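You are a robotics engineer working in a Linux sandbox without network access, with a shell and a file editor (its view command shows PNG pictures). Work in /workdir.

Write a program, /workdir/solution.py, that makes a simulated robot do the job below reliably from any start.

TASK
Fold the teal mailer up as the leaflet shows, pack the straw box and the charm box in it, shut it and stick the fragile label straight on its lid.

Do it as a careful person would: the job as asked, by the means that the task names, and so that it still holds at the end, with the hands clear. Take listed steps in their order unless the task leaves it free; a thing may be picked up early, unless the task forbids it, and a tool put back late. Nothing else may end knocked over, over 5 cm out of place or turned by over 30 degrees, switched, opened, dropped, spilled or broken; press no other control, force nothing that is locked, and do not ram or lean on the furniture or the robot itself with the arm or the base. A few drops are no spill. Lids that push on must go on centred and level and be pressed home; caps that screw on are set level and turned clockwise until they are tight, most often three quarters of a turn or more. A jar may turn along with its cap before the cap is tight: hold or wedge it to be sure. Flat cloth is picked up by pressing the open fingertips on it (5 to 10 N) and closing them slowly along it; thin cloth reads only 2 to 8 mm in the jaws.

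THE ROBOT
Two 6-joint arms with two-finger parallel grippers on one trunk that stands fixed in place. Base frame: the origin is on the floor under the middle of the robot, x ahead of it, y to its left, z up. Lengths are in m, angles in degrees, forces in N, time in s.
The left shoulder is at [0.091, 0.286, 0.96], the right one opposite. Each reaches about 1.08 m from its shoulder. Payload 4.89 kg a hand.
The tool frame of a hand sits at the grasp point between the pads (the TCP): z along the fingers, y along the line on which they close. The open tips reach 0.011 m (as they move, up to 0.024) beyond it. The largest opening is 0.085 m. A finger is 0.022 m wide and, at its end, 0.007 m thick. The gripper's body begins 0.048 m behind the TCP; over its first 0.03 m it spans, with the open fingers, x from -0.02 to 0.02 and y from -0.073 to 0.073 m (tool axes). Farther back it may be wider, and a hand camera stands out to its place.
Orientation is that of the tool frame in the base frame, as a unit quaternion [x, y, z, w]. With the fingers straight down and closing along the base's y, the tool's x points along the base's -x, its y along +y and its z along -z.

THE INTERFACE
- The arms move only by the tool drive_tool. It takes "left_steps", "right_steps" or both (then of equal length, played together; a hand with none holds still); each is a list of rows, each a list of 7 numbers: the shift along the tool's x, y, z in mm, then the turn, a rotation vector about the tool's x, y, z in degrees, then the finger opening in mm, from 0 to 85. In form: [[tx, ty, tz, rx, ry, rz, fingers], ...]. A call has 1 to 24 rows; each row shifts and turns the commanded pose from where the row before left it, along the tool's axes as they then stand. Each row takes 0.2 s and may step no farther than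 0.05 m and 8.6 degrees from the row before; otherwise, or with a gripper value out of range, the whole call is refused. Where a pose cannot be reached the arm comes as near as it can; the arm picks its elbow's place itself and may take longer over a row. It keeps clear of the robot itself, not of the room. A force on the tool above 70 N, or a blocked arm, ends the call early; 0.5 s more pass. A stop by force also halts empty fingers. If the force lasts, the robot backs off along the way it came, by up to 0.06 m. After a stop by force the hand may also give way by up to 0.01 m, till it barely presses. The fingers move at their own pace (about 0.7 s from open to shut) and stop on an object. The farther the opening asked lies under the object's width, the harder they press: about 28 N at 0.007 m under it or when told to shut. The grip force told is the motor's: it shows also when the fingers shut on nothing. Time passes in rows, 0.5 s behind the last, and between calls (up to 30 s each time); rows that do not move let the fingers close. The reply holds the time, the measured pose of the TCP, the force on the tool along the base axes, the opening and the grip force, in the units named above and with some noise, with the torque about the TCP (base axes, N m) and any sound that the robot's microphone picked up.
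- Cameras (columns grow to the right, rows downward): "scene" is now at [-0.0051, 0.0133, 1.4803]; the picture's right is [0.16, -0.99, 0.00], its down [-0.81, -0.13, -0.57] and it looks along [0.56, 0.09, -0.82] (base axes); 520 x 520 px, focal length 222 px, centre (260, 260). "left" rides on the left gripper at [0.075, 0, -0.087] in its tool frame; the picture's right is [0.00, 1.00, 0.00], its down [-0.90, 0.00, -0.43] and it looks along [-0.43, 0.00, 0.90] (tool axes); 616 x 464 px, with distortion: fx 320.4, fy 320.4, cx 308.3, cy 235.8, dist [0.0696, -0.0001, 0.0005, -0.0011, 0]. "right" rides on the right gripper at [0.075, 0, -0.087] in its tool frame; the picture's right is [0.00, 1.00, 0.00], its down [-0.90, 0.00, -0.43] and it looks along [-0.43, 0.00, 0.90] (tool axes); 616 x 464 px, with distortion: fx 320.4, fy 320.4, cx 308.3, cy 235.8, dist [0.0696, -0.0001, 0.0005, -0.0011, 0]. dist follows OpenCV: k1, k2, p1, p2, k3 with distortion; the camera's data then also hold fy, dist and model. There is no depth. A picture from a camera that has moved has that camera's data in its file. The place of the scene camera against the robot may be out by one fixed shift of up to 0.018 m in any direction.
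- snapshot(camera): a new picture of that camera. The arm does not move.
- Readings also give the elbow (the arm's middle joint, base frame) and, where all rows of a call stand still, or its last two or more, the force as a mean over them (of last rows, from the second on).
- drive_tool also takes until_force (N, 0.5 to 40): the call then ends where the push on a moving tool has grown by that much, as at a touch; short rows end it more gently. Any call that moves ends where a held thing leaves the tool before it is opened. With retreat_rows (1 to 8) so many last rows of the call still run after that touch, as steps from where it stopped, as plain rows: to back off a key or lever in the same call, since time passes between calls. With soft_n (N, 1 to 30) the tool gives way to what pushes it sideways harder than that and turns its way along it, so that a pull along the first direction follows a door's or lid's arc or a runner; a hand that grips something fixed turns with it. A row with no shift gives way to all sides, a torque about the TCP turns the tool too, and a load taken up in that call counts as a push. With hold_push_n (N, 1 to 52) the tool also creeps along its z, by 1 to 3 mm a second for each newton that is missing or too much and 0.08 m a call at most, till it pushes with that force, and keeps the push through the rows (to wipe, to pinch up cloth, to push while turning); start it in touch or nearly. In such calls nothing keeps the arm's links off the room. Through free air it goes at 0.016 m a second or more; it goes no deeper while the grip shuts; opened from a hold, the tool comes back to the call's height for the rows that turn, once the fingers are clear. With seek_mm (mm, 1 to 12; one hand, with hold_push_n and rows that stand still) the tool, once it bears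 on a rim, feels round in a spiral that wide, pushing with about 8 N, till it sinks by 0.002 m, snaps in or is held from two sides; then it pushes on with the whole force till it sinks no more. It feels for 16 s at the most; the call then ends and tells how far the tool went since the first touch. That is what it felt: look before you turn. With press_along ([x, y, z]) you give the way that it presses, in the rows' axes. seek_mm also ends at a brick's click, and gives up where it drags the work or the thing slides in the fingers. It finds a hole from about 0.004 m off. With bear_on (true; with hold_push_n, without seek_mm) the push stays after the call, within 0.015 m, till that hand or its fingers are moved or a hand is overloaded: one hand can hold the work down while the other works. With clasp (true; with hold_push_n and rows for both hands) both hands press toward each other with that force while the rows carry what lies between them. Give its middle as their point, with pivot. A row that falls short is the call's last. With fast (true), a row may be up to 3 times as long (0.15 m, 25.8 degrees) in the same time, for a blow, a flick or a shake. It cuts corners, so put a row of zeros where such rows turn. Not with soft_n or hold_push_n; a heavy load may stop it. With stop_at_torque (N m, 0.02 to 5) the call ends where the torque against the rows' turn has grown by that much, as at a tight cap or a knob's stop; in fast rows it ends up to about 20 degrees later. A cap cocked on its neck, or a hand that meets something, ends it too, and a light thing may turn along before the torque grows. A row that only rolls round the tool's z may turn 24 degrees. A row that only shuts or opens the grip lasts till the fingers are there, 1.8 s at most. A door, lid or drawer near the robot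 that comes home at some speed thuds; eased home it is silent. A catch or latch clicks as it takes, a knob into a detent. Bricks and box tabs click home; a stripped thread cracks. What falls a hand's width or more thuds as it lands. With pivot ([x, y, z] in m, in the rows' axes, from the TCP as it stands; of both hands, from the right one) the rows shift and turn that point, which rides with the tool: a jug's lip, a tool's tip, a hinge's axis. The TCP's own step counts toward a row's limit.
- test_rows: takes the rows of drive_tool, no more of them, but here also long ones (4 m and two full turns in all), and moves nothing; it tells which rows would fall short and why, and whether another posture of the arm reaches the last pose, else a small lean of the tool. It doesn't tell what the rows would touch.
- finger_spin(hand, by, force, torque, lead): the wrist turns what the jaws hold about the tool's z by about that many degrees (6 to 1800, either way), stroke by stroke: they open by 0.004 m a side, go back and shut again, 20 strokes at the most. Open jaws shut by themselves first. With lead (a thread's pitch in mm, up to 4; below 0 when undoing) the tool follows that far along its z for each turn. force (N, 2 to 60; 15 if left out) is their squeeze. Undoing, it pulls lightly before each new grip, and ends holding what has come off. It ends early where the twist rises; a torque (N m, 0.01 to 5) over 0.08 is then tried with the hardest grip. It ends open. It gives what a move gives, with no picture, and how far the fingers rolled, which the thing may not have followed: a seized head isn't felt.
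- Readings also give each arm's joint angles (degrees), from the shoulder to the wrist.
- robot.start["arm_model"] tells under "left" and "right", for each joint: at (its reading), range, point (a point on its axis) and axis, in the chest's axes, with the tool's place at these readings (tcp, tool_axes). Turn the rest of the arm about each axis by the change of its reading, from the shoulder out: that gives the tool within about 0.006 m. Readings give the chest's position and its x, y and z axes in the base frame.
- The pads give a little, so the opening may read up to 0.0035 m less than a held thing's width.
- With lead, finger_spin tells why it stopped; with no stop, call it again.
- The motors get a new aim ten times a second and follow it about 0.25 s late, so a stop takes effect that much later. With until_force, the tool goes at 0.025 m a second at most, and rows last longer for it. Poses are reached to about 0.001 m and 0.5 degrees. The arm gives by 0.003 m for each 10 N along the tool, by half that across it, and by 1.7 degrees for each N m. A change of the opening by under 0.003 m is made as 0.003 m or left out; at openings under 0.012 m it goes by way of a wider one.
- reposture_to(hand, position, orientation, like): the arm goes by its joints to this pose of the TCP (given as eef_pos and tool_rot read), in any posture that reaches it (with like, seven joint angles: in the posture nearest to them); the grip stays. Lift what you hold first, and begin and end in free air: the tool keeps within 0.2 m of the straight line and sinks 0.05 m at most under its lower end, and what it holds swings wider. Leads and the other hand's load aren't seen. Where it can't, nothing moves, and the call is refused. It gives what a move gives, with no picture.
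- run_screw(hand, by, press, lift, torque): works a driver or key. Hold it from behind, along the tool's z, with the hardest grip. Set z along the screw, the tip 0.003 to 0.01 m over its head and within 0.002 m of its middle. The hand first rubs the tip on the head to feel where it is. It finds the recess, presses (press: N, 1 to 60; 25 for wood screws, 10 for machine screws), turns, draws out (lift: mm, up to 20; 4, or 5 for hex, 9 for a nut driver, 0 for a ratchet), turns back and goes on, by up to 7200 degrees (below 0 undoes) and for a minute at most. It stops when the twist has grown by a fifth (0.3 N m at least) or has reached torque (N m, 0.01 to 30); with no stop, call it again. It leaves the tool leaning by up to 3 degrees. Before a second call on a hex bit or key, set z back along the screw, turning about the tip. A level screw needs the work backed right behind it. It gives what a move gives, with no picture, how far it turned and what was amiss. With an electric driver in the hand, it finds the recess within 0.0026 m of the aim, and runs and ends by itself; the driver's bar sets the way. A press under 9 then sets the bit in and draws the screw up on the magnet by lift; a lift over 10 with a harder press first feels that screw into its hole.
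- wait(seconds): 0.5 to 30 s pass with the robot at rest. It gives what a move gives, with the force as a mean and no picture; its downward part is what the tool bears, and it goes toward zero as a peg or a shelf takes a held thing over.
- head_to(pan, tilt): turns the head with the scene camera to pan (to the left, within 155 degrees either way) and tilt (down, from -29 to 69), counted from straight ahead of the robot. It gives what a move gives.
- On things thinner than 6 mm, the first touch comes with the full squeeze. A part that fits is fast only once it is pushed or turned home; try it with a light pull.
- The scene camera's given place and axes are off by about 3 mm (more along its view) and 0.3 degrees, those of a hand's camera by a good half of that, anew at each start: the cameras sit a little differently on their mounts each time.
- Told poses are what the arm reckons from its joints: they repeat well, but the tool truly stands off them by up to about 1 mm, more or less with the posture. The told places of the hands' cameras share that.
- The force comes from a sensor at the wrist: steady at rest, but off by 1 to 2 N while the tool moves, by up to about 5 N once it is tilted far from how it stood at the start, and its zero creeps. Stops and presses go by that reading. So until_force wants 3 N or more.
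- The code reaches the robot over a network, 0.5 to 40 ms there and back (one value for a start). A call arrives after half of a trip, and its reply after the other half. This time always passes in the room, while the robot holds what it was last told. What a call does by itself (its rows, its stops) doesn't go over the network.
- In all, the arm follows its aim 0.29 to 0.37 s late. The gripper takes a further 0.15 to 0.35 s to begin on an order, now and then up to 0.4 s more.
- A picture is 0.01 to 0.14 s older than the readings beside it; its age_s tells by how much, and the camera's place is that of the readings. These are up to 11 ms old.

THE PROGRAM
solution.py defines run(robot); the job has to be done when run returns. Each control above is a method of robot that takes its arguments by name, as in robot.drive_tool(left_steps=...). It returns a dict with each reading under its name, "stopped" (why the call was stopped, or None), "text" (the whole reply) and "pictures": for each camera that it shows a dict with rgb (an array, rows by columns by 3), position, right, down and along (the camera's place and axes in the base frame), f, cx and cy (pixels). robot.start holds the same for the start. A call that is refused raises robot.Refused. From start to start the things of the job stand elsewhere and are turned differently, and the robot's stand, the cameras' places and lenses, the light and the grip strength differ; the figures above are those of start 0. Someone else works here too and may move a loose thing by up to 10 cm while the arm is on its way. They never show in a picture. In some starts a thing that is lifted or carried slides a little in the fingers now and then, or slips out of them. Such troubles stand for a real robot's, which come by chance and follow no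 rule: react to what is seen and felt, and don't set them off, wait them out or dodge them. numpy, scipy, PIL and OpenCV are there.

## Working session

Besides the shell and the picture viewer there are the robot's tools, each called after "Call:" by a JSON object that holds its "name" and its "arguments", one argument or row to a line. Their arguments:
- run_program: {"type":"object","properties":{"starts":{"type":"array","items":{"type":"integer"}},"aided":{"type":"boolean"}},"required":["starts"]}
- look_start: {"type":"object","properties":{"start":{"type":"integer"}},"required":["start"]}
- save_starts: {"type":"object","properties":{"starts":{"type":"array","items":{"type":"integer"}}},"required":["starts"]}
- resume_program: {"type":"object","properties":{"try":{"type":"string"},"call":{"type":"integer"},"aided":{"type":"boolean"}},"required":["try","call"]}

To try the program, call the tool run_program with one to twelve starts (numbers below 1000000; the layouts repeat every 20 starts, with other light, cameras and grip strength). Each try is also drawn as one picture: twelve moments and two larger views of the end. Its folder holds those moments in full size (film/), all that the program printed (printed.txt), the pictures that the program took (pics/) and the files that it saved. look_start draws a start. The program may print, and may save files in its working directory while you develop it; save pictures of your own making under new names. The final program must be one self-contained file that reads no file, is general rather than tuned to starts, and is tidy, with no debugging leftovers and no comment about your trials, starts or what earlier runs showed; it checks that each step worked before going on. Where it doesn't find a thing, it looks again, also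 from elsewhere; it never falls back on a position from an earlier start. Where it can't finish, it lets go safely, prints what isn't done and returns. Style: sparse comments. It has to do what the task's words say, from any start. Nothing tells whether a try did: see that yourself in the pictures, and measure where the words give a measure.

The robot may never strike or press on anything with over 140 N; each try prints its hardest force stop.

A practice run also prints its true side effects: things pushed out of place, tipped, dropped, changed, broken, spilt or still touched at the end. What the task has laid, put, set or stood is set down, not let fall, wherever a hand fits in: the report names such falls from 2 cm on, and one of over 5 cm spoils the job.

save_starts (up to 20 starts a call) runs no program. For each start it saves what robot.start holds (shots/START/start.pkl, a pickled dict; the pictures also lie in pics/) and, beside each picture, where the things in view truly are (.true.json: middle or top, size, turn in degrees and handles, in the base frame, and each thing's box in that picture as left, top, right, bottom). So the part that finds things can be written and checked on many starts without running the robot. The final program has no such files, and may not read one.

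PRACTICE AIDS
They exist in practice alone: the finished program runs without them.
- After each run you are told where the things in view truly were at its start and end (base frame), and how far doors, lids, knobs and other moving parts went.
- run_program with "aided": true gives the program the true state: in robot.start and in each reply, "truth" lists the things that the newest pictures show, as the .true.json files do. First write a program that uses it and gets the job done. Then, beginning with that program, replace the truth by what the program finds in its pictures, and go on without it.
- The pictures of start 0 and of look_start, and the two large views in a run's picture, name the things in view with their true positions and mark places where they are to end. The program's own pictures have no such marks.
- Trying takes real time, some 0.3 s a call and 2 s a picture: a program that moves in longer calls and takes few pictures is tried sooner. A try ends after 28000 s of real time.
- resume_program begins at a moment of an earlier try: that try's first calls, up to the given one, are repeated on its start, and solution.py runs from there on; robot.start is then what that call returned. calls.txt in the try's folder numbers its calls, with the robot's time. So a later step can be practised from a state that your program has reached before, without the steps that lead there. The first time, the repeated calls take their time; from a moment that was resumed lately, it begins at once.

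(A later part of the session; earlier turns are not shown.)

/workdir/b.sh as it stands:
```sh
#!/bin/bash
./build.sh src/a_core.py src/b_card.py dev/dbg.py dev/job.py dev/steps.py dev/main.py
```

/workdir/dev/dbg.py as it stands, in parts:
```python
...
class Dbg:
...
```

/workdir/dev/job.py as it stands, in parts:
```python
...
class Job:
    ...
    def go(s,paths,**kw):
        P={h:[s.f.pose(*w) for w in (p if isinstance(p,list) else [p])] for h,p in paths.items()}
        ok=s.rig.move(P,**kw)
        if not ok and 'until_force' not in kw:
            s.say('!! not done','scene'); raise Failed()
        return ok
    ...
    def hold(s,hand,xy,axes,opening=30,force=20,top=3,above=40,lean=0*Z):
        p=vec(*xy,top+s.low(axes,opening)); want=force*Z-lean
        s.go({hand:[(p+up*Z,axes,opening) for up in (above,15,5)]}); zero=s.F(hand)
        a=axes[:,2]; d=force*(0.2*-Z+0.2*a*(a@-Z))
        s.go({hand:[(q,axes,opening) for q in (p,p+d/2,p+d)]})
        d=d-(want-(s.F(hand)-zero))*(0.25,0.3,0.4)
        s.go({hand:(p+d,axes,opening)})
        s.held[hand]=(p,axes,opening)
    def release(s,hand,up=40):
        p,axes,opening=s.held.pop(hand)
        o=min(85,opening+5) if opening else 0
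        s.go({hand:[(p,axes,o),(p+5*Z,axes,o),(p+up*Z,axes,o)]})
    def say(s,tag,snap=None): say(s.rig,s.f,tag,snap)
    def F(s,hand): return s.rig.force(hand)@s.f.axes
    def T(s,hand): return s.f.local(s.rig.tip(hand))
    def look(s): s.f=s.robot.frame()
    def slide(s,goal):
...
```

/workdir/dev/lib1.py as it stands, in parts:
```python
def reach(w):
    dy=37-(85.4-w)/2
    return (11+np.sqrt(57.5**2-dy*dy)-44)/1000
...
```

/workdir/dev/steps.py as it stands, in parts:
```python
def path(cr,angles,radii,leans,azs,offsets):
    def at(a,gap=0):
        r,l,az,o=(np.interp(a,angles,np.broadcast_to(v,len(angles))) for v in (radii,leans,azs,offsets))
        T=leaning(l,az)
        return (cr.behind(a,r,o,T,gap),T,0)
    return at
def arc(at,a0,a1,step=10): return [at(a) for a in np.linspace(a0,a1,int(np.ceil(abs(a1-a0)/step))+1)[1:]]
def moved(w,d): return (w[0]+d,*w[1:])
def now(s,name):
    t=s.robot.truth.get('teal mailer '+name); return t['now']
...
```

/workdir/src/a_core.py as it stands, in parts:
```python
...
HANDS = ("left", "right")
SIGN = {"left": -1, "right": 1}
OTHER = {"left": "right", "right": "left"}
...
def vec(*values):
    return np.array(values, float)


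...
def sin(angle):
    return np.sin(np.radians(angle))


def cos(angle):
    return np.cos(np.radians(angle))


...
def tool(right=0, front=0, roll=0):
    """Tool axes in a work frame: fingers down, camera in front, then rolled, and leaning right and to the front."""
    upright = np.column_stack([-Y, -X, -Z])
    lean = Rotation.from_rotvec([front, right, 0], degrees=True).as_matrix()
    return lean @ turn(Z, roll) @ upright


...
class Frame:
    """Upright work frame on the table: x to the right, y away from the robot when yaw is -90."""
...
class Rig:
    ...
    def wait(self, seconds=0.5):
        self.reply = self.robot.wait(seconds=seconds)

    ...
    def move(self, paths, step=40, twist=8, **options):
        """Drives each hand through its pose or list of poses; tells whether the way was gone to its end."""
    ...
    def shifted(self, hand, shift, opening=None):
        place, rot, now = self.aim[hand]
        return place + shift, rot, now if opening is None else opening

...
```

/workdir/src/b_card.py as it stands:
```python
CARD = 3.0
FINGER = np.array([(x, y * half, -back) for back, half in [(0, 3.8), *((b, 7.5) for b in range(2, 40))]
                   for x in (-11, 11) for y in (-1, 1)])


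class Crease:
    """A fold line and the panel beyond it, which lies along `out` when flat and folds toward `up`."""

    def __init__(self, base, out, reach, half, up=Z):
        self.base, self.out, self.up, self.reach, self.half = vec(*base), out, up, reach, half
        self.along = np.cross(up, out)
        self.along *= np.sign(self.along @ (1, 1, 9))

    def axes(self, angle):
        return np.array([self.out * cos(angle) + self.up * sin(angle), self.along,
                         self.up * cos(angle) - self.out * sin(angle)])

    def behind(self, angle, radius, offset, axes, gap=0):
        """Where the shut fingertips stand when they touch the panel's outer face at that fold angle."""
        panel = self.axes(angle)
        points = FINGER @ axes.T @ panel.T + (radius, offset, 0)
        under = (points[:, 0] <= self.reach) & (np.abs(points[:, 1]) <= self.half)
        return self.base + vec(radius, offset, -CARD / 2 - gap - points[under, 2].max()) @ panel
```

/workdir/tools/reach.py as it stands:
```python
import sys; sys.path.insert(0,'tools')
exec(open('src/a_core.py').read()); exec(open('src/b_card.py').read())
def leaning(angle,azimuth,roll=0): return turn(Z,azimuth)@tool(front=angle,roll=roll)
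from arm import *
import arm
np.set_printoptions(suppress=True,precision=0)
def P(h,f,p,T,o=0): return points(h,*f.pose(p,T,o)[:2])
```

View /workdir/start0/pics/000_scene.png

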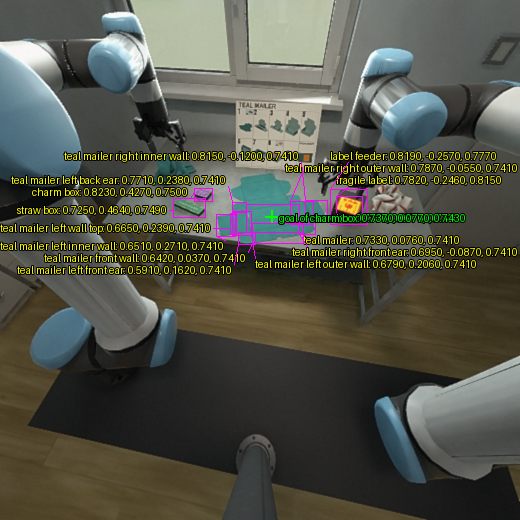

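```bash
cd /workdir && sed -n 1,60p runs/020_start10/calls.txt | cut -c1-150; cat build.sh; python3 - <<'E'
import json
d=json.load(open('shots/10/pics/000_scene.true.json')) if __import__('os').path.exists('shots/10/pics/000_scene.true.json') else None
print(json.dumps(d)[:3500])
E
ls shots/10 shots/10/pics
```

```text
1 2.1 s drive_tool
2 3.8 s drive_tool
3 5.0 s drive_tool
4 7.3 s drive_tool
5 8.7 s drive_tool
6 11.8 s drive_tool
7 13.2 s drive_tool
8 14.4 s drive_tool
9 15.3 s drive_tool
10 16.8 s drive_tool
11 17.9 s drive_tool
12 19.9 s drive_tool
13 21.8 s drive_tool
14 23.4 s drive_tool
15 25.8 s drive_tool
16 27.6 s drive_tool
17 30.5 s drive_tool
18 32.2 s drive_tool
19 33.4 s drive_tool
20 34.3 s drive_tool
21 36.9 s drive_tool
22 40.6 s drive_tool
23 42.6 s drive_tool
24 42.6 s snapshot
25 45.9 s drive_tool
26 47.7 s drive_tool
27 47.8 s snapshot
28 50.2 s drive_tool
29 51.8 s drive_tool
30 53.1 s drive_tool
31 53.9 s drive_tool
32 55.8 s drive_tool
33 56.8 s drive_tool
34 58.6 s drive_tool
35 61.1 s drive_tool
36 62.5 s drive_tool
37 64.2 s drive_tool
38 64.2 s snapshot
39 64.2 s snapshot
40 66.1 s drive_tool
41 67.8 s drive_tool
42 69.0 s drive_tool
43 69.8 s drive_tool
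44 72.8 s drive_tool
45 74.7 s drive_tool
46 77.1 s drive_tool
47 79.4 s drive_tool
48 79.4 s snapshot
49 81.3 s drive_tool
50 81.3 s snapshot
51 85.6 s drive_tool
52 86.6 s drive_tool
53 89.1 s drive_tool
54 91.5 s drive_tool
55 91.5 s snapshot
56 93.9 s drive_tool
57 94.0 s snapshot
58 95.6 s drive_tool
59 98.7 s drive_tool
60 100.1 s drive_tool
#!/bin/bash
cd /workdir; cat "$@" > solution.py; python3 -m py_compile solution.py
{"time_s": 0.0, "things": [{"name": "teal mailer", "centre": [0.615, 0.034, 0.741], "size": [0.216, 0.133, 0.003], "yaw": -86.0, "tilt": 0, "foot_top_z": [0.74, 0.743], "box": [241, 232, 297, 259]}, {"name": "straw box", "centre": [0.575, 0.396, 0.749], "size": [0.15, 0.045, 0.018], "yaw": -69.0, "tilt": 0, "foot_top_z": [0.74, 0.758], "box": [159, 235, 199, 253]}, {"name": "teal mailer inside", "top": [0.619, 0.034, 0.743], "size": [0.172, 0.106], "yaw": -86.0}, {"name": "charm box", "centre": [0.681, 0.387, 0.75], "size": [0.07, 0.05, 0.02], "yaw": -96.0, "tilt": 0, "foot_top_z": [0.74, 0.76], "box": [178, 219, 199, 232]}, {"name": "fragile label", "centre": [0.612, -0.296, 0.815], "size": [0.09, 0.09, 0.0], "yaw": -103.0, "tilt": 0, "foot_top_z": [0.814, 0.816], "box": [344, 229, 371, 252]}, {"name": "teal mailer right front ear", "centre": [0.528, -0.108, 0.741], "handles": [[0.534, -0.132, 0.741]], "moves": "turns", "axis": [-1.0, -0.08, 0.0], "pivot": [0.524, -0.078, 0.741], "now": -0.0, "shut_open": [90.0, 0.0], "box": [296, 259, 313, 272]}, {"name": "teal mailer right wall top", "centre": [0.629, -0.142, 0.741], "moves": "turns", "axis": [-1.0, -0.08, 0.0], "pivot": [0.628, -0.139, 0.741], "now": 0.0, "shut_open": [90.0, 0.0], "box": [310, 234, 315, 259]}, {"name": "teal mailer right outer wall", "centre": [0.626, -0.107, 0.741], "moves":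 "turns", "axis": [-1.0, -0.08, 0.0], "pivot": [0.623, -0.074, 0.741], "now": 0.0, "shut_open": [90.0, 0.0], "box": [295, 233, 314, 259]}, {"name": "teal mailer right inner wall", "centre": [0.631, -0.178, 0.741], "handles": [[0.633, -0.202, 0.741]], "moves": "turns", "axis": [-1.0, -0.08, 0.0], "pivot": [0.629, -0.146, 0.741], "now": 0.0, "shut_open": [90.0, 0.0], "box": [312, 234, 332, 259]}, {"name": "label feeder", "centre": [0.649, -0.305, 0.777], "size": [0.12, 0.118, 0.075], "yaw": -103.0, "tilt": 0, "foot_top_z": [0.74, 0.815], "box": [336, 220, 376, 258]}, {"name": "teal mailer front wall", "centre": [0.517, 0.026, 0.741], "moves": "turns", "axis": [-0.08, 1.0, 0.0], "pivot": [0.549, 0.029, 0.741], "now": 0.0, "shut_open": [90.0, 0.0], "box": [241, 257, 297, 273]}, {"name": "teal mailer right back ear", "centre": [0.723, -0.093, 0.741], "handles": [[0.721, -0.118, 0.741]], "moves": "turns", "axis": [-1.0, -0.08, 0.0], "pivot": [0.723, -0.063, 0.741], "now": 0.0, "shut_open": [90.0, 0.0], "box": [293, 223, 309, 233]}, {"name": "teal mailer left front ear", "centre": [0.507, 0.161, 0.741], "handles": [[0.509, 0.186, 0.741]], "moves": "turns", "axis": [1.0, 0.08, 0.0], "pivot": [0.508, 0.131, 0.741], "now": -0.0, "shut_open": [90.0, 0.0], "box": [225, 257, 242, 271]}, {"name": "teal mailer left inner wall", "centre": [0.599, 0.246, 0.741], "handles": [[0.597, 0.27, 0.741]], "moves": "turns", "axis": [1.0, 0.08, 0.0], "pivot": [0.601, 0.214, 0.741], "now": 0.0, "shut_open": [90.0, 0.0], "box": [207, 232, 227, 256]}, {"name": "teal mailer left wall top", "centre": [0.602, 0.21, 0.741], "moves": "turns", "axis": [1.0, 0.08, 0.0], "pivot": [0.602, 0.207, 0.741], "now": 0.0, "shut_open": [90.0, 0.0], "box": [223, 232, 228, 256]}, {"name": "teal mailer left outer wall",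 "centre": [0.604, 0.175, 0.741], "moves": "turns", "axis": [1.0, 0.08, 0.0], "pivot": [0.607, 0.142, 0.741], "now": 0.0, "shut_open": [90.0, 0.0], "box": [224, 231, 244, 258]}]}
shots/10:
pics
start.pkl

shots/10/pics:
000_left.json
000_left.png
000_left.true.json
000_right.json
000_right.png
000_right.true.json
000_scene.json
000_scene.png
000_scene.true.json
```

```bash
cd /workdir && cp dev/main.py dev/main020.py && cat > dev/main.py <<'E'
def run(robot):
    robot=Dbg(robot); j=Job(robot); s=j
    cr=Crease((0,-66.5,1.5),-Y,65.5,104)
    at=path(cr,[60,140,190],[48,48,50],[20,25,20],0,40)
    def st(t): 
        print(t,'fw %.1f'%now(j,'front wall'),'ears %.1f %.1f'%(now(j,'left front ear'),now(j,'right front ear')),'F',j.F('right'),'T',j.T('right'))
    st('start')
    a0=138
    for peak,dwell in [(140,8),(140,0),(150,0),(160,0),(170,0),(180,0),(190,0),(205,0)]:
        j.go({'right':arc(at,a0,peak-0.1,8)}); st('peak %d'%peak)
        if dwell: j.rig.wait(dwell); st('dwelt')
        j.go({'right':[*arc(at,peak,62,15)]}); st('   rest'); a0=62
    j.rig.wait(20); st('after 20 s')
    j.say('end','scene right')
E
./b.sh
```

```text
(no output)
```

Call:
{"name": "resume_program", "arguments": {
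  "try": "020_start10",
  "call": 36,
  "aided": true
}}

```text
start 10: the program crashed; ended at 64 s after 2 calls; force stops 1, the hardest at 70 N; side effects: order box is still touched; order box front is still touched; picture: runs/021_start10/film.png
truly, at the start (base frame, m): teal mailer middle [0.615, 0.034, 0.741], turned -86.0 degrees; straw box middle [0.575, 0.396, 0.749], turned -69.0 degrees; teal mailer inside top [0.619, 0.034, 0.743], turned -86.0 degrees; charm box middle [0.681, 0.387, 0.75], turned -96.0 degrees; fragile label middle [0.612, -0.296, 0.815], turned -103.0 degrees; teal mailer right front ear middle [0.528, -0.108, 0.741], turned to -0.0 degrees (shut 90.0, open 0.0); teal mailer right wall top middle [0.629, -0.142, 0.741], turned to 0.0 degrees (shut 90.0, open 0.0); teal mailer right outer wall middle [0.626, -0.107, 0.741], turned to 0.0 degrees (shut 90.0, open 0.0); teal mailer right inner wall middle [0.631, -0.178, 0.741], turned to 0.0 degrees (shut 90.0, open 0.0); label feeder middle [0.649, -0.305, 0.777], turned -103.0 degrees; teal mailer front wall middle [0.517, 0.026, 0.741], turned to 0.0 degrees (shut 90.0, open 0.0); teal mailer right back ear middle [0.723, -0.093, 0.741], turned to 0.0 degrees (shut 90.0, open 0.0); teal mailer left front ear middle [0.507, 0.161, 0.741], turned to -0.0 degrees (shut 90.0, open 0.0); teal mailer left inner wall middle [0.599, 0.246, 0.741], turned to 0.0 degrees (shut 90.0, open 0.0); teal mailer left wall top middle [0.602, 0.21, 0.741], turned to 0.0 degrees (shut 90.0, open 0.0); teal mailer left outer wall middle [0.604, 0.175, 0.741], turned to 0.0 degrees (shut 90.0, open 0.0)
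truly, at the end (base frame, m): teal mailer middle [0.534, 0.029, 0.741], turned -86.0 degrees; straw box middle [0.575, 0.396, 0.749], turned -69.0 degrees; teal mailer inside top [0.538, 0.029, 0.743], turned -86.0 degrees; charm box middle [0.681, 0.387, 0.75], turned -96.0 degrees; fragile label middle [0.612, -0.296, 0.815], turned -103.0 degrees; teal mailer front wall middle [0.49, 0.026, 0.764], turned to 134.6 degrees (shut 90.0, open 0.0); teal mailer back wall middle [0.616, 0.034, 0.77], turned to 59.7 degrees (shut 90.0, open 0.0); teal mailer right front ear middle [0.497, -0.108, 0.764], turned to -2.1 degrees (shut 90.0, open 0.0); teal mailer right outer wall middle [0.542, -0.112, 0.742], turned to 0.2 degrees (shut 90.0, open 0.0); teal mailer lid middle [0.665, 0.037, 0.854], turned to 0.7 degrees (shut 90.0, open 0.0); teal mailer left outer wall middle [0.525, 0.17, 0.742], turned to 0.2 degrees (shut 90.0, open 0.0); teal mailer left back ear middle [0.608, 0.169, 0.768], turned to -1.3 degrees (shut 90.0, open 0.0); teal mailer left front ear middle [0.48, 0.161, 0.764], turned to -2.1 degrees (shut 90.0, open 0.0); teal mailer right back ear middle [0.625, -0.1, 0.768], turned to -1.2 degrees (shut 90.0, open 0.0); teal mailer right wall top middle [0.544, -0.147, 0.742], turned to -0.0 degrees (shut 90.0, open 0.0); teal mailer left wall top middle [0.523, 0.206, 0.742], turned to -0.1 degrees (shut 90.0, open 0.0)
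truly, parts that move: teal mailer right front ear turns from 90 (shut) to 0 (open) degrees: -0 at the start, -2.1 to -0 on the way, -2.1 at the end; teal mailer right wall top turns from 90 (shut) to 0 (open) degrees: 0 at the start, 0 to 0 on the way, -0 at the end; teal mailer right outer wall turns from 90 (shut) to 0 (open) degrees: 0 at the start, 0 to 2.5 on the way, 0.2 at the end; teal mailer right inner wall turns from 90 (shut) to 0 (open) degrees: 0 at the start, 0 to 0 on the way, 0 at the end; teal mailer front wall turns from 90 (shut) to 0 (open) degrees: 0 at the start, 0 to 135.3 on the way, 134.6 at the end; teal mailer right back ear turns from 90 (shut) to 0 (open) degrees: 0 at the start, -1.4 to 0.1 on the way, -1.2 at the end; teal mailer left front ear turns from 90 (shut) to 0 (open) degrees: -0 at the start, -2.1 to 0.1 on the way, -2.1 at the end; teal mailer left inner wall turns from 90 (shut) to 0 (open) degrees: 0 at the start, 0 to 0 on the way, 0 at the end
start fw 135.3 ears -1.5 -1.5 F [ 0.6 -2.3  8.9] T [ 29.  -43.4  29.4]
   >> 1 stopped in row 1 (left hand): the force on the tool passed its limit at 70 N (the readings are from after the stop); the commanded pose is now the measured one
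   STOP 1 stopped in row 1 (left hand): the force on the tool passed its limit at 70 N (the readings are from after the stop); the commanded pose is now the mea
#2 !! not done | l[ 9 28  8] F[-1.2 -0.8  4.1] w0 r[ 37 -35  35] F[-0.4 -0.7  6.3] w0 | [534, 29, 741] -86 t0 bw=60 fw=135 lbe=-1 lfe=-2 rbe=-1 rfe=-2
Traceback (most recent call last):
  File "solution.py", line 339, in run
    j.go({'right':arc(at,a0,peak-0.1,8)}); st('peak %d'%peak)
    ~~~~^^^^^^^^^^^^^^^^^^^^^^^^^^^^^^^^^
  File "solution.py", line 220, in go
    s.say('!! not done','scene'); raise Failed()
                                  ^^^^^^^^^^^^^^
<run_path>.Failed
```

```bash
cd /workdir && cat > dev/main.py <<'E'
def run(robot):
    robot=Dbg(robot); j=Job(robot); s=j
    cr=Crease((0,-66.5,1.5),-Y,65.5,104)
    at=path(cr,[60,140,190],[48,48,50],[20,25,20],0,55)
    def st(t): 
        print(t,'fw %.1f'%now(j,'front wall'),'ears %.1f %.1f'%(now(j,'left front ear'),now(j,'right front ear')),'F',j.F('right'),'T',j.T('right'),'L',j.F('left'))
    st('start')
    j.rig.move({'left':j.rig.shifted('left',110*Z)})
    H=leaning(25,-90,-90)
    j.go({'left':((-80,40,110),H,0),'right':at(62)})
    j.hold('left',(-80,40),H,0,25)
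    st('held')
    a0=62
    for peak,dwell in [(130,0),(130,8),(140,0),(150,0),(160,0),(170,0),(180,0),(190,0)]:
        j.go({'right':arc(at,a0,peak-0.1,8)}); st('peak %d'%peak)
        if dwell: j.rig.wait(dwell); st('dwelt')
        j.go({'right':[*arc(at,peak,62,15)]}); st('   rest'); a0=62
    j.rig.wait(20); st('after 20 s')
    j.say('end','scene right')
E
./b.sh
```

```text
(no output)
```

Call:
{"name": "resume_program", "arguments": {
  "try": "020_start10",
  "call": 37,
  "aided": true
}}

```text
start 10: the program ran to its end; ended at 143 s after 25 calls; force stops 0; side effects: order box is still touched; order box left dust is still touched; picture: runs/022_start10/film.png
truly, at the start (base frame, m): teal mailer middle [0.615, 0.034, 0.741], turned -86.0 degrees; straw box middle [0.575, 0.396, 0.749], turned -69.0 degrees; teal mailer inside top [0.619, 0.034, 0.743], turned -86.0 degrees; charm box middle [0.681, 0.387, 0.75], turned -96.0 degrees; fragile label middle [0.612, -0.296, 0.815], turned -103.0 degrees; teal mailer right front ear middle [0.528, -0.108, 0.741], turned to -0.0 degrees (shut 90.0, open 0.0); teal mailer right wall top middle [0.629, -0.142, 0.741], turned to 0.0 degrees (shut 90.0, open 0.0); teal mailer right outer wall middle [0.626, -0.107, 0.741], turned to 0.0 degrees (shut 90.0, open 0.0); teal mailer right inner wall middle [0.631, -0.178, 0.741], turned to 0.0 degrees (shut 90.0, open 0.0); label feeder middle [0.649, -0.305, 0.777], turned -103.0 degrees; teal mailer front wall middle [0.517, 0.026, 0.741], turned to 0.0 degrees (shut 90.0, open 0.0); teal mailer right back ear middle [0.723, -0.093, 0.741], turned to 0.0 degrees (shut 90.0, open 0.0); teal mailer left front ear middle [0.507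, 0.161, 0.741], turned to -0.0 degrees (shut 90.0, open 0.0); teal mailer left inner wall middle [0.599, 0.246, 0.741], turned to 0.0 degrees (shut 90.0, open 0.0); teal mailer left wall top middle [0.602, 0.21, 0.741], turned to 0.0 degrees (shut 90.0, open 0.0); teal mailer left outer wall middle [0.604, 0.175, 0.741], turned to 0.0 degrees (shut 90.0, open 0.0)
truly, at the end (base frame, m): teal mailer middle [0.533, 0.029, 0.741], turned -86.0 degrees; straw box middle [0.575, 0.396, 0.749], turned -69.0 degrees; teal mailer inside top [0.537, 0.03, 0.743], turned -86.0 degrees; fragile label middle [0.612, -0.296, 0.815], turned -103.0 degrees; teal mailer left outer wall middle [0.522, 0.17, 0.742], turned to 0.1 degrees (shut 90.0, open 0.0); teal mailer front wall middle [0.468, 0.024, 0.774], turned to 92.3 degrees (shut 90.0, open 0.0); teal mailer right front ear middle [0.459, -0.105, 0.773], turned to -39.3 degrees (shut 90.0, open 0.0); teal mailer left wall top middle [0.519, 0.206, 0.742], turned to 0.0 degrees (shut 90.0, open 0.0); teal mailer back wall middle [0.617, 0.036, 0.769], turned to 56.8 degrees (shut 90.0, open 0.0); teal mailer left front ear middle [0.439, 0.151, 0.773], turned to -39.3 degrees (shut 90.0, open 0.0); teal mailer left inner wall middle [0.516, 0.241, 0.742], turned to -0.0 degrees (shut 90.0, open 0.0); teal mailer left lid wing middle [0.661, 0.161, 0.852], turned to -0.3 degrees (shut 90.0, open 0.0); teal mailer right outer wall middle [0.544, -0.111, 0.742], turned to 0.7 degrees (shut 90.0, open 0.0); teal mailer lid middle [0.67, 0.04, 0.85], turned to 0.4 degrees (shut 90.0, open 0.0); teal mailer right inner wall middle [0.549, -0.182, 0.743], turned to -0.1 degrees (shut 90.0, open 0.0); teal mailer right back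 ear middle [0.627, -0.098, 0.767], turned to -1.1 degrees (shut 90.0, open 0.0)
truly, parts that move: teal mailer right front ear turns from 90 (shut) to 0 (open) degrees: -0 at the start, -78.9 to -0 on the way, -39.3 at the end; teal mailer right wall top turns from 90 (shut) to 0 (open) degrees: 0 at the start, 0 to 0 on the way, 0 at the end; teal mailer right outer wall turns from 90 (shut) to 0 (open) degrees: 0 at the start, 0 to 0.8 on the way, 0.7 at the end; teal mailer right inner wall turns from 90 (shut) to 0 (open) degrees: 0 at the start, -0.1 to 0 on the way, -0.1 at the end; teal mailer front wall turns from 90 (shut) to 0 (open) degrees: 0 at the start, 0 to 161.9 on the way, 92.3 at the end; teal mailer right back ear turns from 90 (shut) to 0 (open) degrees: 0 at the start, -1.3 to 0 on the way, -1.1 at the end; teal mailer left front ear turns from 90 (shut) to 0 (open) degrees: -0 at the start, -78.9 to -0 on the way, -39.3 at the end; teal mailer left inner wall turns from 90 (shut) to 0 (open) degrees: 0 at the start, 0 to 0 on the way, -0 at the end
start fw 67.9 ears -1.3 -1.3 F [-0.9  0.7  2.2] T [  29.2 -116.3   42.1] L [-2.5  3.8 25.2]
held fw 67.8 ears -1.3 -1.3 F [-0.3  0.2  1.8] T [  54.6 -102.5   37. ] L [-2.2  0.2 36.1]
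peak 130 fw 128.7 ears -1.3 -1.3 F [-1.6 -3.3  3.7] T [ 55.  -41.5  43.2] L [-1.6  0.6 36.3]
   rest fw 69.2 ears -1.3 -1.3 F [-0.6 -0.4  2.1] T [  55.2 -101.1   36.2] L [-2.2 -0.  36.1]
peak 130 fw 129.6 ears -1.3 -1.3 F [-0.  -3.1  3.5] T [ 54.7 -40.8  42.5] L [-1.7  0.1 36.4]
dwelt fw 129.3 ears -1.3 -1.3 F [-0.4 -1.6  4.5] T [ 54.7 -40.8  42.7] L [-2.1 -0.  36.1]
   rest fw 74.2 ears -1.3 -1.3 F [-1.1  0.5  1.9] T [  54.9 -101.7   36.3] L [-1.7  0.4 36. ]
peak 140 fw 137.7 ears -5.2 -5.2 F [ 0.5 -6.3  5.5] T [ 54.9 -33.8  36.9] L [-1.6  0.8 35.6]
   rest fw 76.2 ears -0.9 -0.9 F [-0.4  0.8  2. ] T [  54.1 -101.2   37. ] L [-1.8  0.3 36.3]
peak 150 fw 143.9 ears -17.9 -17.9 F [ 1.8 -9.1 11.9] T [ 54.5 -27.4  32.2] L [-1.3  1.6 34.8]
   rest fw 79.2 ears -5.6 -5.6 F [-0.8  0.6  1.9] T [  55.1 -102.    36.9] L [-1.6  0.8 36. ]
peak 160 fw 149.4 ears -33.0 -33.0 F [  1.4 -12.9  18.4] T [ 54.8 -22.9  27.3] L [-1.4  2.7 35. ]
   rest fw 82.3 ears -17.0 -17.0 F [-0.8  0.6  2.7] T [  54.7 -101.8   37.6] L [-1.6  1.9 35.3]
peak 170 fw 157.8 ears -64.2 -64.2 F [ 1.6 -7.6 15.5] T [ 54.7 -19.9  19.8] L [-1.1  2.3 35.3]
   rest fw 86.1 ears -31.3 -31.3 F [-0.9  1.   2.6] T [  54.5 -101.8   37.4] L [-1.5  2.3 35.6]
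peak 180 fw 161.1 ears -76.8 -76.8 F [  3.9 -12.6  27.5] T [ 54.3 -19.3  16.8] L [-1.9  3.5 34.4]
   rest fw 89.5 ears -36.2 -36.2 F [-0.7  0.7  1.8] T [  54.2 -101.6   37.3] L [-1.9  2.  35.9]
peak 190 fw 161.9 ears -78.9 -78.9 F [  2.5 -15.6  42.1] T [ 54.4 -18.9  16.3] L [-1.7  3.7 33.5]
   rest fw 92.3 ears -39.3 -39.3 F [-1.1  0.1  1.9] T [  55.1 -102.2   37.4] L [-1.7  2.1 35.8]
after 20 s fw 92.3 ears -39.3 -39.3 F [-1.1  0.6  2.2] T [  55.1 -101.9   37.6] L [-1.5  1.7 35.7]
#25 end | l[-79  38   2] F[-1.5  1.7 35.7] w0 r[  55 -102   38] F[-1.1  0.6  2.2] w0 | [533, 29, 741] -86 t0 bw=57 fw=92 lfe=-39 rbe=-1 rfe=-39
```

```bash
cd /workdir
cat > dev/main.py <<'E'
def run(robot):
    robot=Dbg(robot); j=Job(robot); s=j
    cr=Crease((0,-66.5,1.5),-Y,65.5,104)
    at=path(cr,[60,140,190],[48,48,50],[20,25,20],0,55)
    def st(t): 
        print(t,'fw %.1f'%now(j,'front wall'),'F',j.F('right'),'T',j.T('right'))
    j.rig.move({'left':j.rig.shifted('left',110*Z)})
    H=leaning(25,-90,-90)
    j.go({'left':((-80,40,110),H,0),'right':at(62)})
    j.hold('left',(-80,40),H,0,25)
    for k in range(4):
        j.go({'right':arc(at,62,130,8)}); j.rig.wait(30); st('dwelt')
        j.go({'right':[*arc(at,130,62,15)]}); st('   rest')
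    rv=Crease((0,-66.5,1.5),Y,65.5,104)
    ra=path(rv,[60,190],52,[20,5],90,55)
    def ra(a):
        T=leaning(0,0); return (rv.behind(180-a,55,55,T),T,0)
    j.go({'right':[moved(at(62),70*Z),moved(ra(125),70*Z),ra(125)]}); st('inside')
    for a in (95,85,75,65):
        j.go({'right':arc(ra,125,a,10)}); j.rig.wait(0.5); st('rev %d'%a)
        j.go({'right':ra(125)}); st('   rest')
    j.go({'right':[moved(ra(125),70*Z),moved(at(55),70*Z),at(55)]})
    for a in (85,95,105,115):
        j.go({'right':arc(at,55,a,10)}); j.rig.wait(0.5); st('fwd %d'%a)
        j.go({'right':at(55)}); st('   rest')
    j.go({h:j.rig.shifted(h,0*Z) and ((0,0,0),) for h in ()}) if 0 else 0
E
./b.sh
```

```text
(no output)
```

Call:
{"name": "resume_program", "arguments": {
  "try": "020_start10",
  "call": 37,
  "aided": true
}}

```text
start 10: the program ran to its end; ended at 244 s after 43 calls; force stops 0; side effects: order box is still touched; picture: runs/023_start10/film.png
truly, at the start (base frame, m): teal mailer middle [0.615, 0.034, 0.741], turned -86.0 degrees; straw box middle [0.575, 0.396, 0.749], turned -69.0 degrees; teal mailer inside top [0.619, 0.034, 0.743], turned -86.0 degrees; charm box middle [0.681, 0.387, 0.75], turned -96.0 degrees; fragile label middle [0.612, -0.296, 0.815], turned -103.0 degrees; teal mailer right front ear middle [0.528, -0.108, 0.741], turned to -0.0 degrees (shut 90.0, open 0.0); teal mailer right wall top middle [0.629, -0.142, 0.741], turned to 0.0 degrees (shut 90.0, open 0.0); teal mailer right outer wall middle [0.626, -0.107, 0.741], turned to 0.0 degrees (shut 90.0, open 0.0); teal mailer right inner wall middle [0.631, -0.178, 0.741], turned to 0.0 degrees (shut 90.0, open 0.0); label feeder middle [0.649,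 -0.305, 0.777], turned -103.0 degrees; teal mailer front wall middle [0.517, 0.026, 0.741], turned to 0.0 degrees (shut 90.0, open 0.0); teal mailer right back ear middle [0.723, -0.093, 0.741], turned to 0.0 degrees (shut 90.0, open 0.0); teal mailer left front ear middle [0.507, 0.161, 0.741], turned to -0.0 degrees (shut 90.0, open 0.0); teal mailer left inner wall middle [0.599, 0.246, 0.741], turned to 0.0 degrees (shut 90.0, open 0.0); teal mailer left wall top middle [0.602, 0.21, 0.741], turned to 0.0 degrees (shut 90.0, open 0.0); teal mailer left outer wall middle [0.604, 0.175, 0.741], turned to 0.0 degrees (shut 90.0, open 0.0)
truly, at the end (base frame, m): teal mailer middle [0.53, 0.03, 0.741], turned -87.0 degrees; straw box middle [0.575, 0.396, 0.749], turned -69.0 degrees; teal mailer inside top [0.534, 0.03, 0.743], turned -87.0 degrees; fragile label middle [0.612, -0.296, 0.815], turned -103.0 degrees; teal mailer left back ear middle [0.607, 0.169, 0.767], turned to -1.1 degrees (shut 90.0, open 0.0); teal mailer left outer wall middle [0.523, 0.171, 0.742], turned to 0.1 degrees (shut 90.0, open 0.0); teal mailer front wall middle [0.455, 0.026, 0.773], turned to 74.8 degrees (shut 90.0, open 0.0); teal mailer right front ear middle [0.461, -0.108, 0.772], turned to -1.1 degrees (shut 90.0, open 0.0); teal mailer left wall top middle [0.521, 0.207, 0.742], turned to -0.0 degrees (shut 90.0, open 0.0); teal mailer back wall middle [0.614, 0.034, 0.769], turned to 56.7 degrees (shut 90.0, open 0.0); teal mailer left front ear middle [0.448, 0.161, 0.771], turned to -1.1 degrees (shut 90.0, open 0.0); teal mailer left inner wall middle [0.519, 0.242, 0.742], turned to -0.0 degrees (shut 90.0, open 0.0); teal mailer left lid wing middle [0.662, 0.158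, 0.851], turned to -0.3 degrees (shut 90.0, open 0.0); teal mailer right outer wall middle [0.537, -0.111, 0.742], turned to 0.0 degrees (shut 90.0, open 0.0); teal mailer lid middle [0.667, 0.037, 0.85], turned to 0.4 degrees (shut 90.0, open 0.0); teal mailer right wall top middle [0.539, -0.146, 0.742], turned to -0.0 degrees (shut 90.0, open 0.0)
truly, parts that move: teal mailer right front ear turns from 90 (shut) to 0 (open) degrees: -0 at the start, -1.5 to -0 on the way, -1.1 at the end; teal mailer right wall top turns from 90 (shut) to 0 (open) degrees: 0 at the start, 0 to 0 on the way, -0 at the end; teal mailer right outer wall turns from 90 (shut) to 0 (open) degrees: 0 at the start, 0 to 0.1 on the way, 0 at the end; teal mailer right inner wall turns from 90 (shut) to 0 (open) degrees: 0 at the start, 0 to 0 on the way, -0 at the end; teal mailer front wall turns from 90 (shut) to 0 (open) degrees: 0 at the start, 0 to 135.3 on the way, 74.8 at the end; teal mailer right back ear turns from 90 (shut) to 0 (open) degrees: 0 at the start, -1.3 to 0 on the way, -1.1 at the end; teal mailer left front ear turns from 90 (shut) to 0 (open) degrees: -0 at the start, -1.5 to -0 on the way, -1.1 at the end; teal mailer left inner wall turns from 90 (shut) to 0 (open) degrees: 0 at the start, 0 to 0 on the way, -0 at the end
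dwelt fw 128.9 F [-0.5 -1.3  5. ] T [ 55.  -41.   43.1]
   rest fw 73.9 F [-0.7  0.3  2.3] T [  54.1 -101.9   37.1]
dwelt fw 129.6 F [-0.5 -1.8  4.2] T [ 54.5 -40.   42.8]
   rest fw 74.7 F [-1.   0.7  3. ] T [  54.3 -101.3   36.9]
dwelt fw 129.1 F [-0.7 -1.3  4.6] T [ 54.7 -40.5  42.8]
   rest fw 74.7 F [-0.4  0.4  2.8] T [  54.  -101.    36.6]
dwelt fw 129.6 F [-1.3 -1.2  4.1] T [ 54.7 -39.7  42.4]
   rest fw 74.7 F [-1.   1.   2.2] T [  54.6 -101.5   36.7]
inside fw 74.7 F [0.1 0.3 0. ] T [ 54.7 -16.1  33.5]
rev 95 fw 74.7 F [-0.4  0.5 -0.4] T [ 54.9 -46.9  55. ]
   rest fw 74.7 F [ 0.   0.2 -0.3] T [ 54.6 -15.9  33.9]
rev 85 fw 74.7 F [ 0.3  0.4 -0.6] T [ 54.5 -57.5  57.2]
   rest fw 74.7 F [ 0.1 -0.2  0. ] T [ 54.5 -15.5  33.8]
rev 75 fw 74.7 F [0.3 1.1 0.3] T [ 54.5 -67.8  58. ]
   rest fw 74.7 F [-0.4  0.2  0. ] T [ 55.1 -15.7  33.9]
rev 65 fw 65.8 F [-0.6  0.3 -0.1] T [ 55.  -78.1  56.6]
   rest fw 65.8 F [-0.1 -0.4  0.1] T [ 54.9 -15.6  34.5]
fwd 85 fw 85.6 F [-0.5 -0.3  1.9] T [ 54.7 -81.5  48.6]
   rest fw 74.7 F [-0.6  1.2  2.4] T [  54.7 -107.1   31.4]
fwd 95 fw 95.0 F [-1.4 -0.8  2. ] T [ 54.2 -72.8  50.2]
   rest fw 74.8 F [-1.   1.1  2.5] T [  54.6 -107.3   30.9]
fwd 105 fw 104.9 F [-0.6 -1.3  2.2] T [ 54.3 -63.3  50.4]
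   rest fw 74.7 F [-0.8  0.9  1.9] T [  54.  -106.6   31.2]
fwd 115 fw 114.6 F [-0.8 -1.1  2.7] T [ 54.8 -53.7  48.7]
   rest fw 74.8 F [-0.7  0.9  2. ] T [  54.3 -107.2   30.5]
```

```bash
cd /workdir
cat > /tmp/r.py <<'E'
exec(open('tools/reach.py').read())
for ox,oy in [(490,0),(690,-100),(690,0),(690,80)]:
  f=Frame([ox,oy,740],-90)
  for h in HANDS:
    g=SIGN[h]; out=[]
    for p,T in [((g*40,105,45),leaning(45,g*130)),((g*40,100,45),leaning(40,g*145)),((g*40,66,50),leaning(40,g*120)),((g*40,30,35),leaning(20,g*100)),((g*205,0,3),leaning(0,g*90))]:
        A=P(h,f,p,T); out.append('-' if A is None else '%d/%d'%(A['D'],A['sing']))
    print(ox,oy,h,out)
E
python3 /tmp/r.py; python3 - <<'E'
import json
for s in range(20):
    d=json.load(open(f'/workdir/shots/{s}/pics/000_scene.true.json'))
    T={t['name']:t for t in d['things']}
    g=lambda n:'%4d %4d %4d'%(T[n]['centre'][0]*1000,T[n]['centre'][1]*1000,T[n]['yaw']) if n in T else '   ?    ?    ?'
    print('%2d'%s,'M',g('teal mailer'),'| S',g('straw box'),'| C',g('charm box'),'| F',g('label feeder'))
E
```

```text
490 0 left ['598/52', '632/61', '519/52', '445/70', '365/90']
490 0 right ['598/52', '632/61', '519/52', '445/70', '365/90']
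690 -100 left ['-', '-', '743/51', '671/70', '593/89']
690 -100 right ['775/57', '799/66', '693/56', '593/70', '528/90']
690 0 left ['792/53', '-', '712/53', '626/70', '554/89']
690 0 right ['792/53', '-', '712/53', '626/70', '554/89']
690 80 left ['777/56', '803/65', '695/55', '599/70', '532/90']
690 80 right ['814/51', '-', '736/52', '661/70', '584/89']
 0 M  733   76  -67 | S  725  464 -110 | C  823  427 -103 | F  819 -257 -106
 1 M  563   28  -76 | S  581  426  -95 | C  663  394  -95 | F  674 -300  -88
 2 M  711   32  -53 | S  717  426  -75 | C  816  376  -94 | F  824 -311  -91
 3 M  591    1 -119 | S  566  287 -103 | C  653  298 -100 | F    ?    ?    ?
 4 M  634   23  -63 | S  635  314  -94 | C  715  318  -95 | F    ?    ?    ?
 5 M  706   31  -64 | S  680  402  -81 | C  793  376 -118 | F  785 -330  -86
 6 M  547  -10  -60 | S  523  354  -92 | C  628  352  -81 | F  615 -349  -76
 7 M  768 -139  -23 | S  660  310  -90 | C  770  290  -90 | F  760 -410  -90
 8 M  696  -21  -52 | S  665  379  -69 | C  787  348 -104 | F  759 -346  -66
 9 M  671   25  -83 | S  688  370  -77 | C  789  320  -86 | F  780 -386  -83
10 M  615   34  -86 | S  575  396  -69 | C  681  387  -96 | F  649 -305 -103
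11 M  559  -88  -92 | S  583  241 -104 | C  674  220  -96 | F  632 -441  -75
12 M  573  -19  -99 | S  635  299 -102 | C  740  297  -88 | F    ?    ?    ?
13 M  644  -22 -159 | S  623  331 -102 | C  733  280  -75 | F  730 -411  -81
14 M  705 -138 -112 | S  660  268  -96 | C  789  211  -66 | F  732 -468 -101
15 M  664  -10  -97 | S  663  371 -106 | C  761  339 -115 | F  745 -348  -88
16 M  697  -58 -110 | S  688  284  -93 | C  760  261  -96 | F    ?    ?    ?
17 M  769   -3  -23 | S  727  433  -87 | C  849  391 -115 | F  793 -324  -83
18 M  670 -127 -109 | S  665  253  -73 | C  771  263  -84 | F  760 -478  -64
19 M  719  -37 -127 | S  637  347  -74 | C  744  370  -95 | F  728 -370 -106
```

```bash
cd /workdir && cp dev/steps.py dev/steps020.py && cat > dev/steps.py <<'E'
def path(cr,angles,radii,leans,azs,offsets):
    def at(a,gap=0):
        r,l,az,o=(np.interp(a,angles,np.broadcast_to(v,len(angles))) for v in (radii,leans,azs,offsets))
        T=leaning(l,az)
        return (cr.behind(a,r,o,T,gap),T,0)
    return at
def arc(at,a0,a1,step=10): return [at(a) for a in np.linspace(a0,a1,int(np.ceil(abs(a1-a0)/step))+1)[1:]]
def moved(w,d): return (w[0]+d,*w[1:])
def now(s,name):
    t=s.robot.truth.get('teal mailer '+name); return t['now']
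def wedge(cr,offset,angles,depths,leans,over=1.5):
    """finger leaning to the front with its face on the free edge"""
    def at(a,gap=0):
        d,l,o=(np.interp(a,angles,np.broadcast_to(v,len(angles))) for v in (depths,leans,offset))
        T=leaning(l,0); r=cr.reach-d*sin(min(a+l,90))+11*cos(a+l)
        return (cr.behind(a,r,o,T)+cr.axes(a)[0]*(gap-over*(a<40)),T,0)
    return at
def back_pre(s,hand):
    g=SIGN[hand]; other=OTHER[hand]
    cr=Crease((0,66.5,1.5),-Y,198,104)
    H=leaning(30,-g*90)
    at=wedge(cr,g*30,[0,60],15,[30,15])
    s.go({other:((0,100,120),H,35),hand:moved(at(0,15),100*Z)})
    s.hold(other,(g*25,98),H,35,25,lean=-4*Y)
    s.go({hand:[moved(at(0,15),25*Z),at(0,15)]},step=25); s.go({hand:[at(0,5),at(0)]}); s.say('wedge')
    s.go({hand:arc(at,0,20,3)}); s.say('20')
    s.go({hand:arc(at,20,62,7)}); s.say('62'); s.rig.wait(4)
    s.go({hand:[*arc(at,62,22,10),at(18,25)]})
    s.go({hand:((g*60,-170,150),tool(),0)}); s.release(other,160); s.say('free')
def back_wall(s,hand):
    g=SIGN[hand]; other=OTHER[hand]
    cr=Crease((0,66.5,1.5),Y,253,93)
    H=leaning(44,-g*25)
    s.go({other:((-g*75,-46,160),H,20),hand:((g*180,200,160),leaning(30,g*70),0)})
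    s.hold(other,(-g*75,-46),H,20,above=70); s.say('hold')
    at=path(cr,[17,50,100],[226,220,212],45,[g*62,g*90,g*90],[g*82,g*78,g*75])
    w=at(16,3)
    s.go({hand:[moved(w,g*70*X+70*Z),moved(w,g*45*X),w]},step=25); s.say('under')
    s.go({hand:arc(at,16,132,7)}); s.rig.wait(5); s.say('fold')
    s.go({hand:[*arc(at,132,66),moved(at(62),g*120*X)]}); s.release(other,130); s.say('free')
def front_wall(s,hand):
    g=SIGN[hand]; other=OTHER[hand]
    cr=Crease((0,-66.5,1.5),-Y,65.5,104)
    H=leaning(30,-g*90)
    at=wedge(cr,[g*28,g*28,g*40,g*62,g*62],[0,60,80,115,160],[15,15,16,18,14],[28,20,20,25,25])
    s.go({other:((0,0,130),H,0),hand:moved(at(0,15),140*Z)})
    s.hold(other,(g*10,28),H,0,28,lean=-5*Y)
    s.go({hand:[moved(at(0,15),25*Z),at(0,15)]},step=25); s.go({hand:[at(0,5),at(0)]}); s.say('wedge')
    s.go({hand:arc(at,0,30,5)}); s.say('30')
    s.go({hand:arc(at,30,130)}); s.say('fold'); s.go({hand:arc(at,130,163,4)}); s.say('fold'); s.rig.wait(6); s.say('dwelt')
    s.go({hand:[*arc(at,163,85,20),moved(at(80),-15*Y),moved(at(80),-15*Y+100*Z)]}); s.say('free',hand+' scene')
    s.release(other,130)
def back_over(s,hand):
    g=SIGN[hand]; other=OTHER[hand]
    cr=Crease((0,66.5,1.5),Y,253,93)
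    H=leaning(0,-g*90); V=leaning(0,g*180)
    def at(a,r,gap=0): return (cr.behind(a,r,0,V,gap),V,0)
    s.go({other:((-g*205,0,130),H,70),hand:((g*120,-20,300),leaning(0,g*90),0)})
    s.hold(other,(-g*205,0),H,70,28)
    w=at(62,232,5)
    s.go({hand:[((0,60,300),V,0),((0,w[0][1],300),V,0),w]}); s.say('behind')
    s.go({hand:[at(a,232) for a in np.linspace(62,130,12)[1:]]}); s.say('130')
    s.go({hand:[at(130,r) for r in np.linspace(232,52,12)[1:]]}); s.say('slid','scene')
    s.go({hand:[at(a,52) for a in np.linspace(130,163,9)[1:]]}); s.say('peak'); s.rig.wait(6); s.say('dwelt','scene')
    s.go({hand:[*(at(a,52) for a in (150,140,130)),at(128,140),at(125,232),*(at(a,232) for a in np.linspace(125,80,6)[1:]),at(78,232,10),at(78,300,10)]}); s.say('free')
    s.release(other,130)
def ear(s,hand,end,wall):
    g=SIGN[hand]
    up=vec(0,end*cos(wall),sin(wall)); inward=vec(0,-end*sin(wall),cos(wall))
    cr=Crease(vec(g*104.6,end*66.5,1.5)+33*up,g*X,63,30,inward)
    if end<0: at=path(cr,[0,90,170],[44,44,48],[15,0,0],0,[0,0,-8])
    else: at=path(cr,[0,45,110,170],[48,45,44,48],[42,35,15,12],[g*100,g*90,g*45,0],[-8,-4,0,-8])
    w=at(-32,14)
    s.go({hand:[moved(w,100*Z+(90*g*X if end>0 else 0)),moved(w,15*Z+(13*g*X if end>0 else 0))]}); s.go({hand:w},step=8); s.say('beside')
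    s.go({hand:arc(at,-32,90)}); s.say('ear 90')
    s.go({hand:arc(at,90,177)}); s.rig.wait(5); s.say('ear peak',hand)
    s.go({hand:[*arc(at,177,120,20),moved(at(120),100*Z)]}); s.say('ear free')
E
cat > dev/main.py <<'E'
def run(robot):
    robot=Dbg(robot); j=Job(robot)
    j.slide(Frame([518,30,740],-90))
    back_pre(j,'right'); back_wall(j,'left'); j.look(); front_wall(j,'right'); j.look()
    back_over(j,'left'); j.look()
    j.say('end','scene')
E
./b.sh
```

```text
(no output)
```

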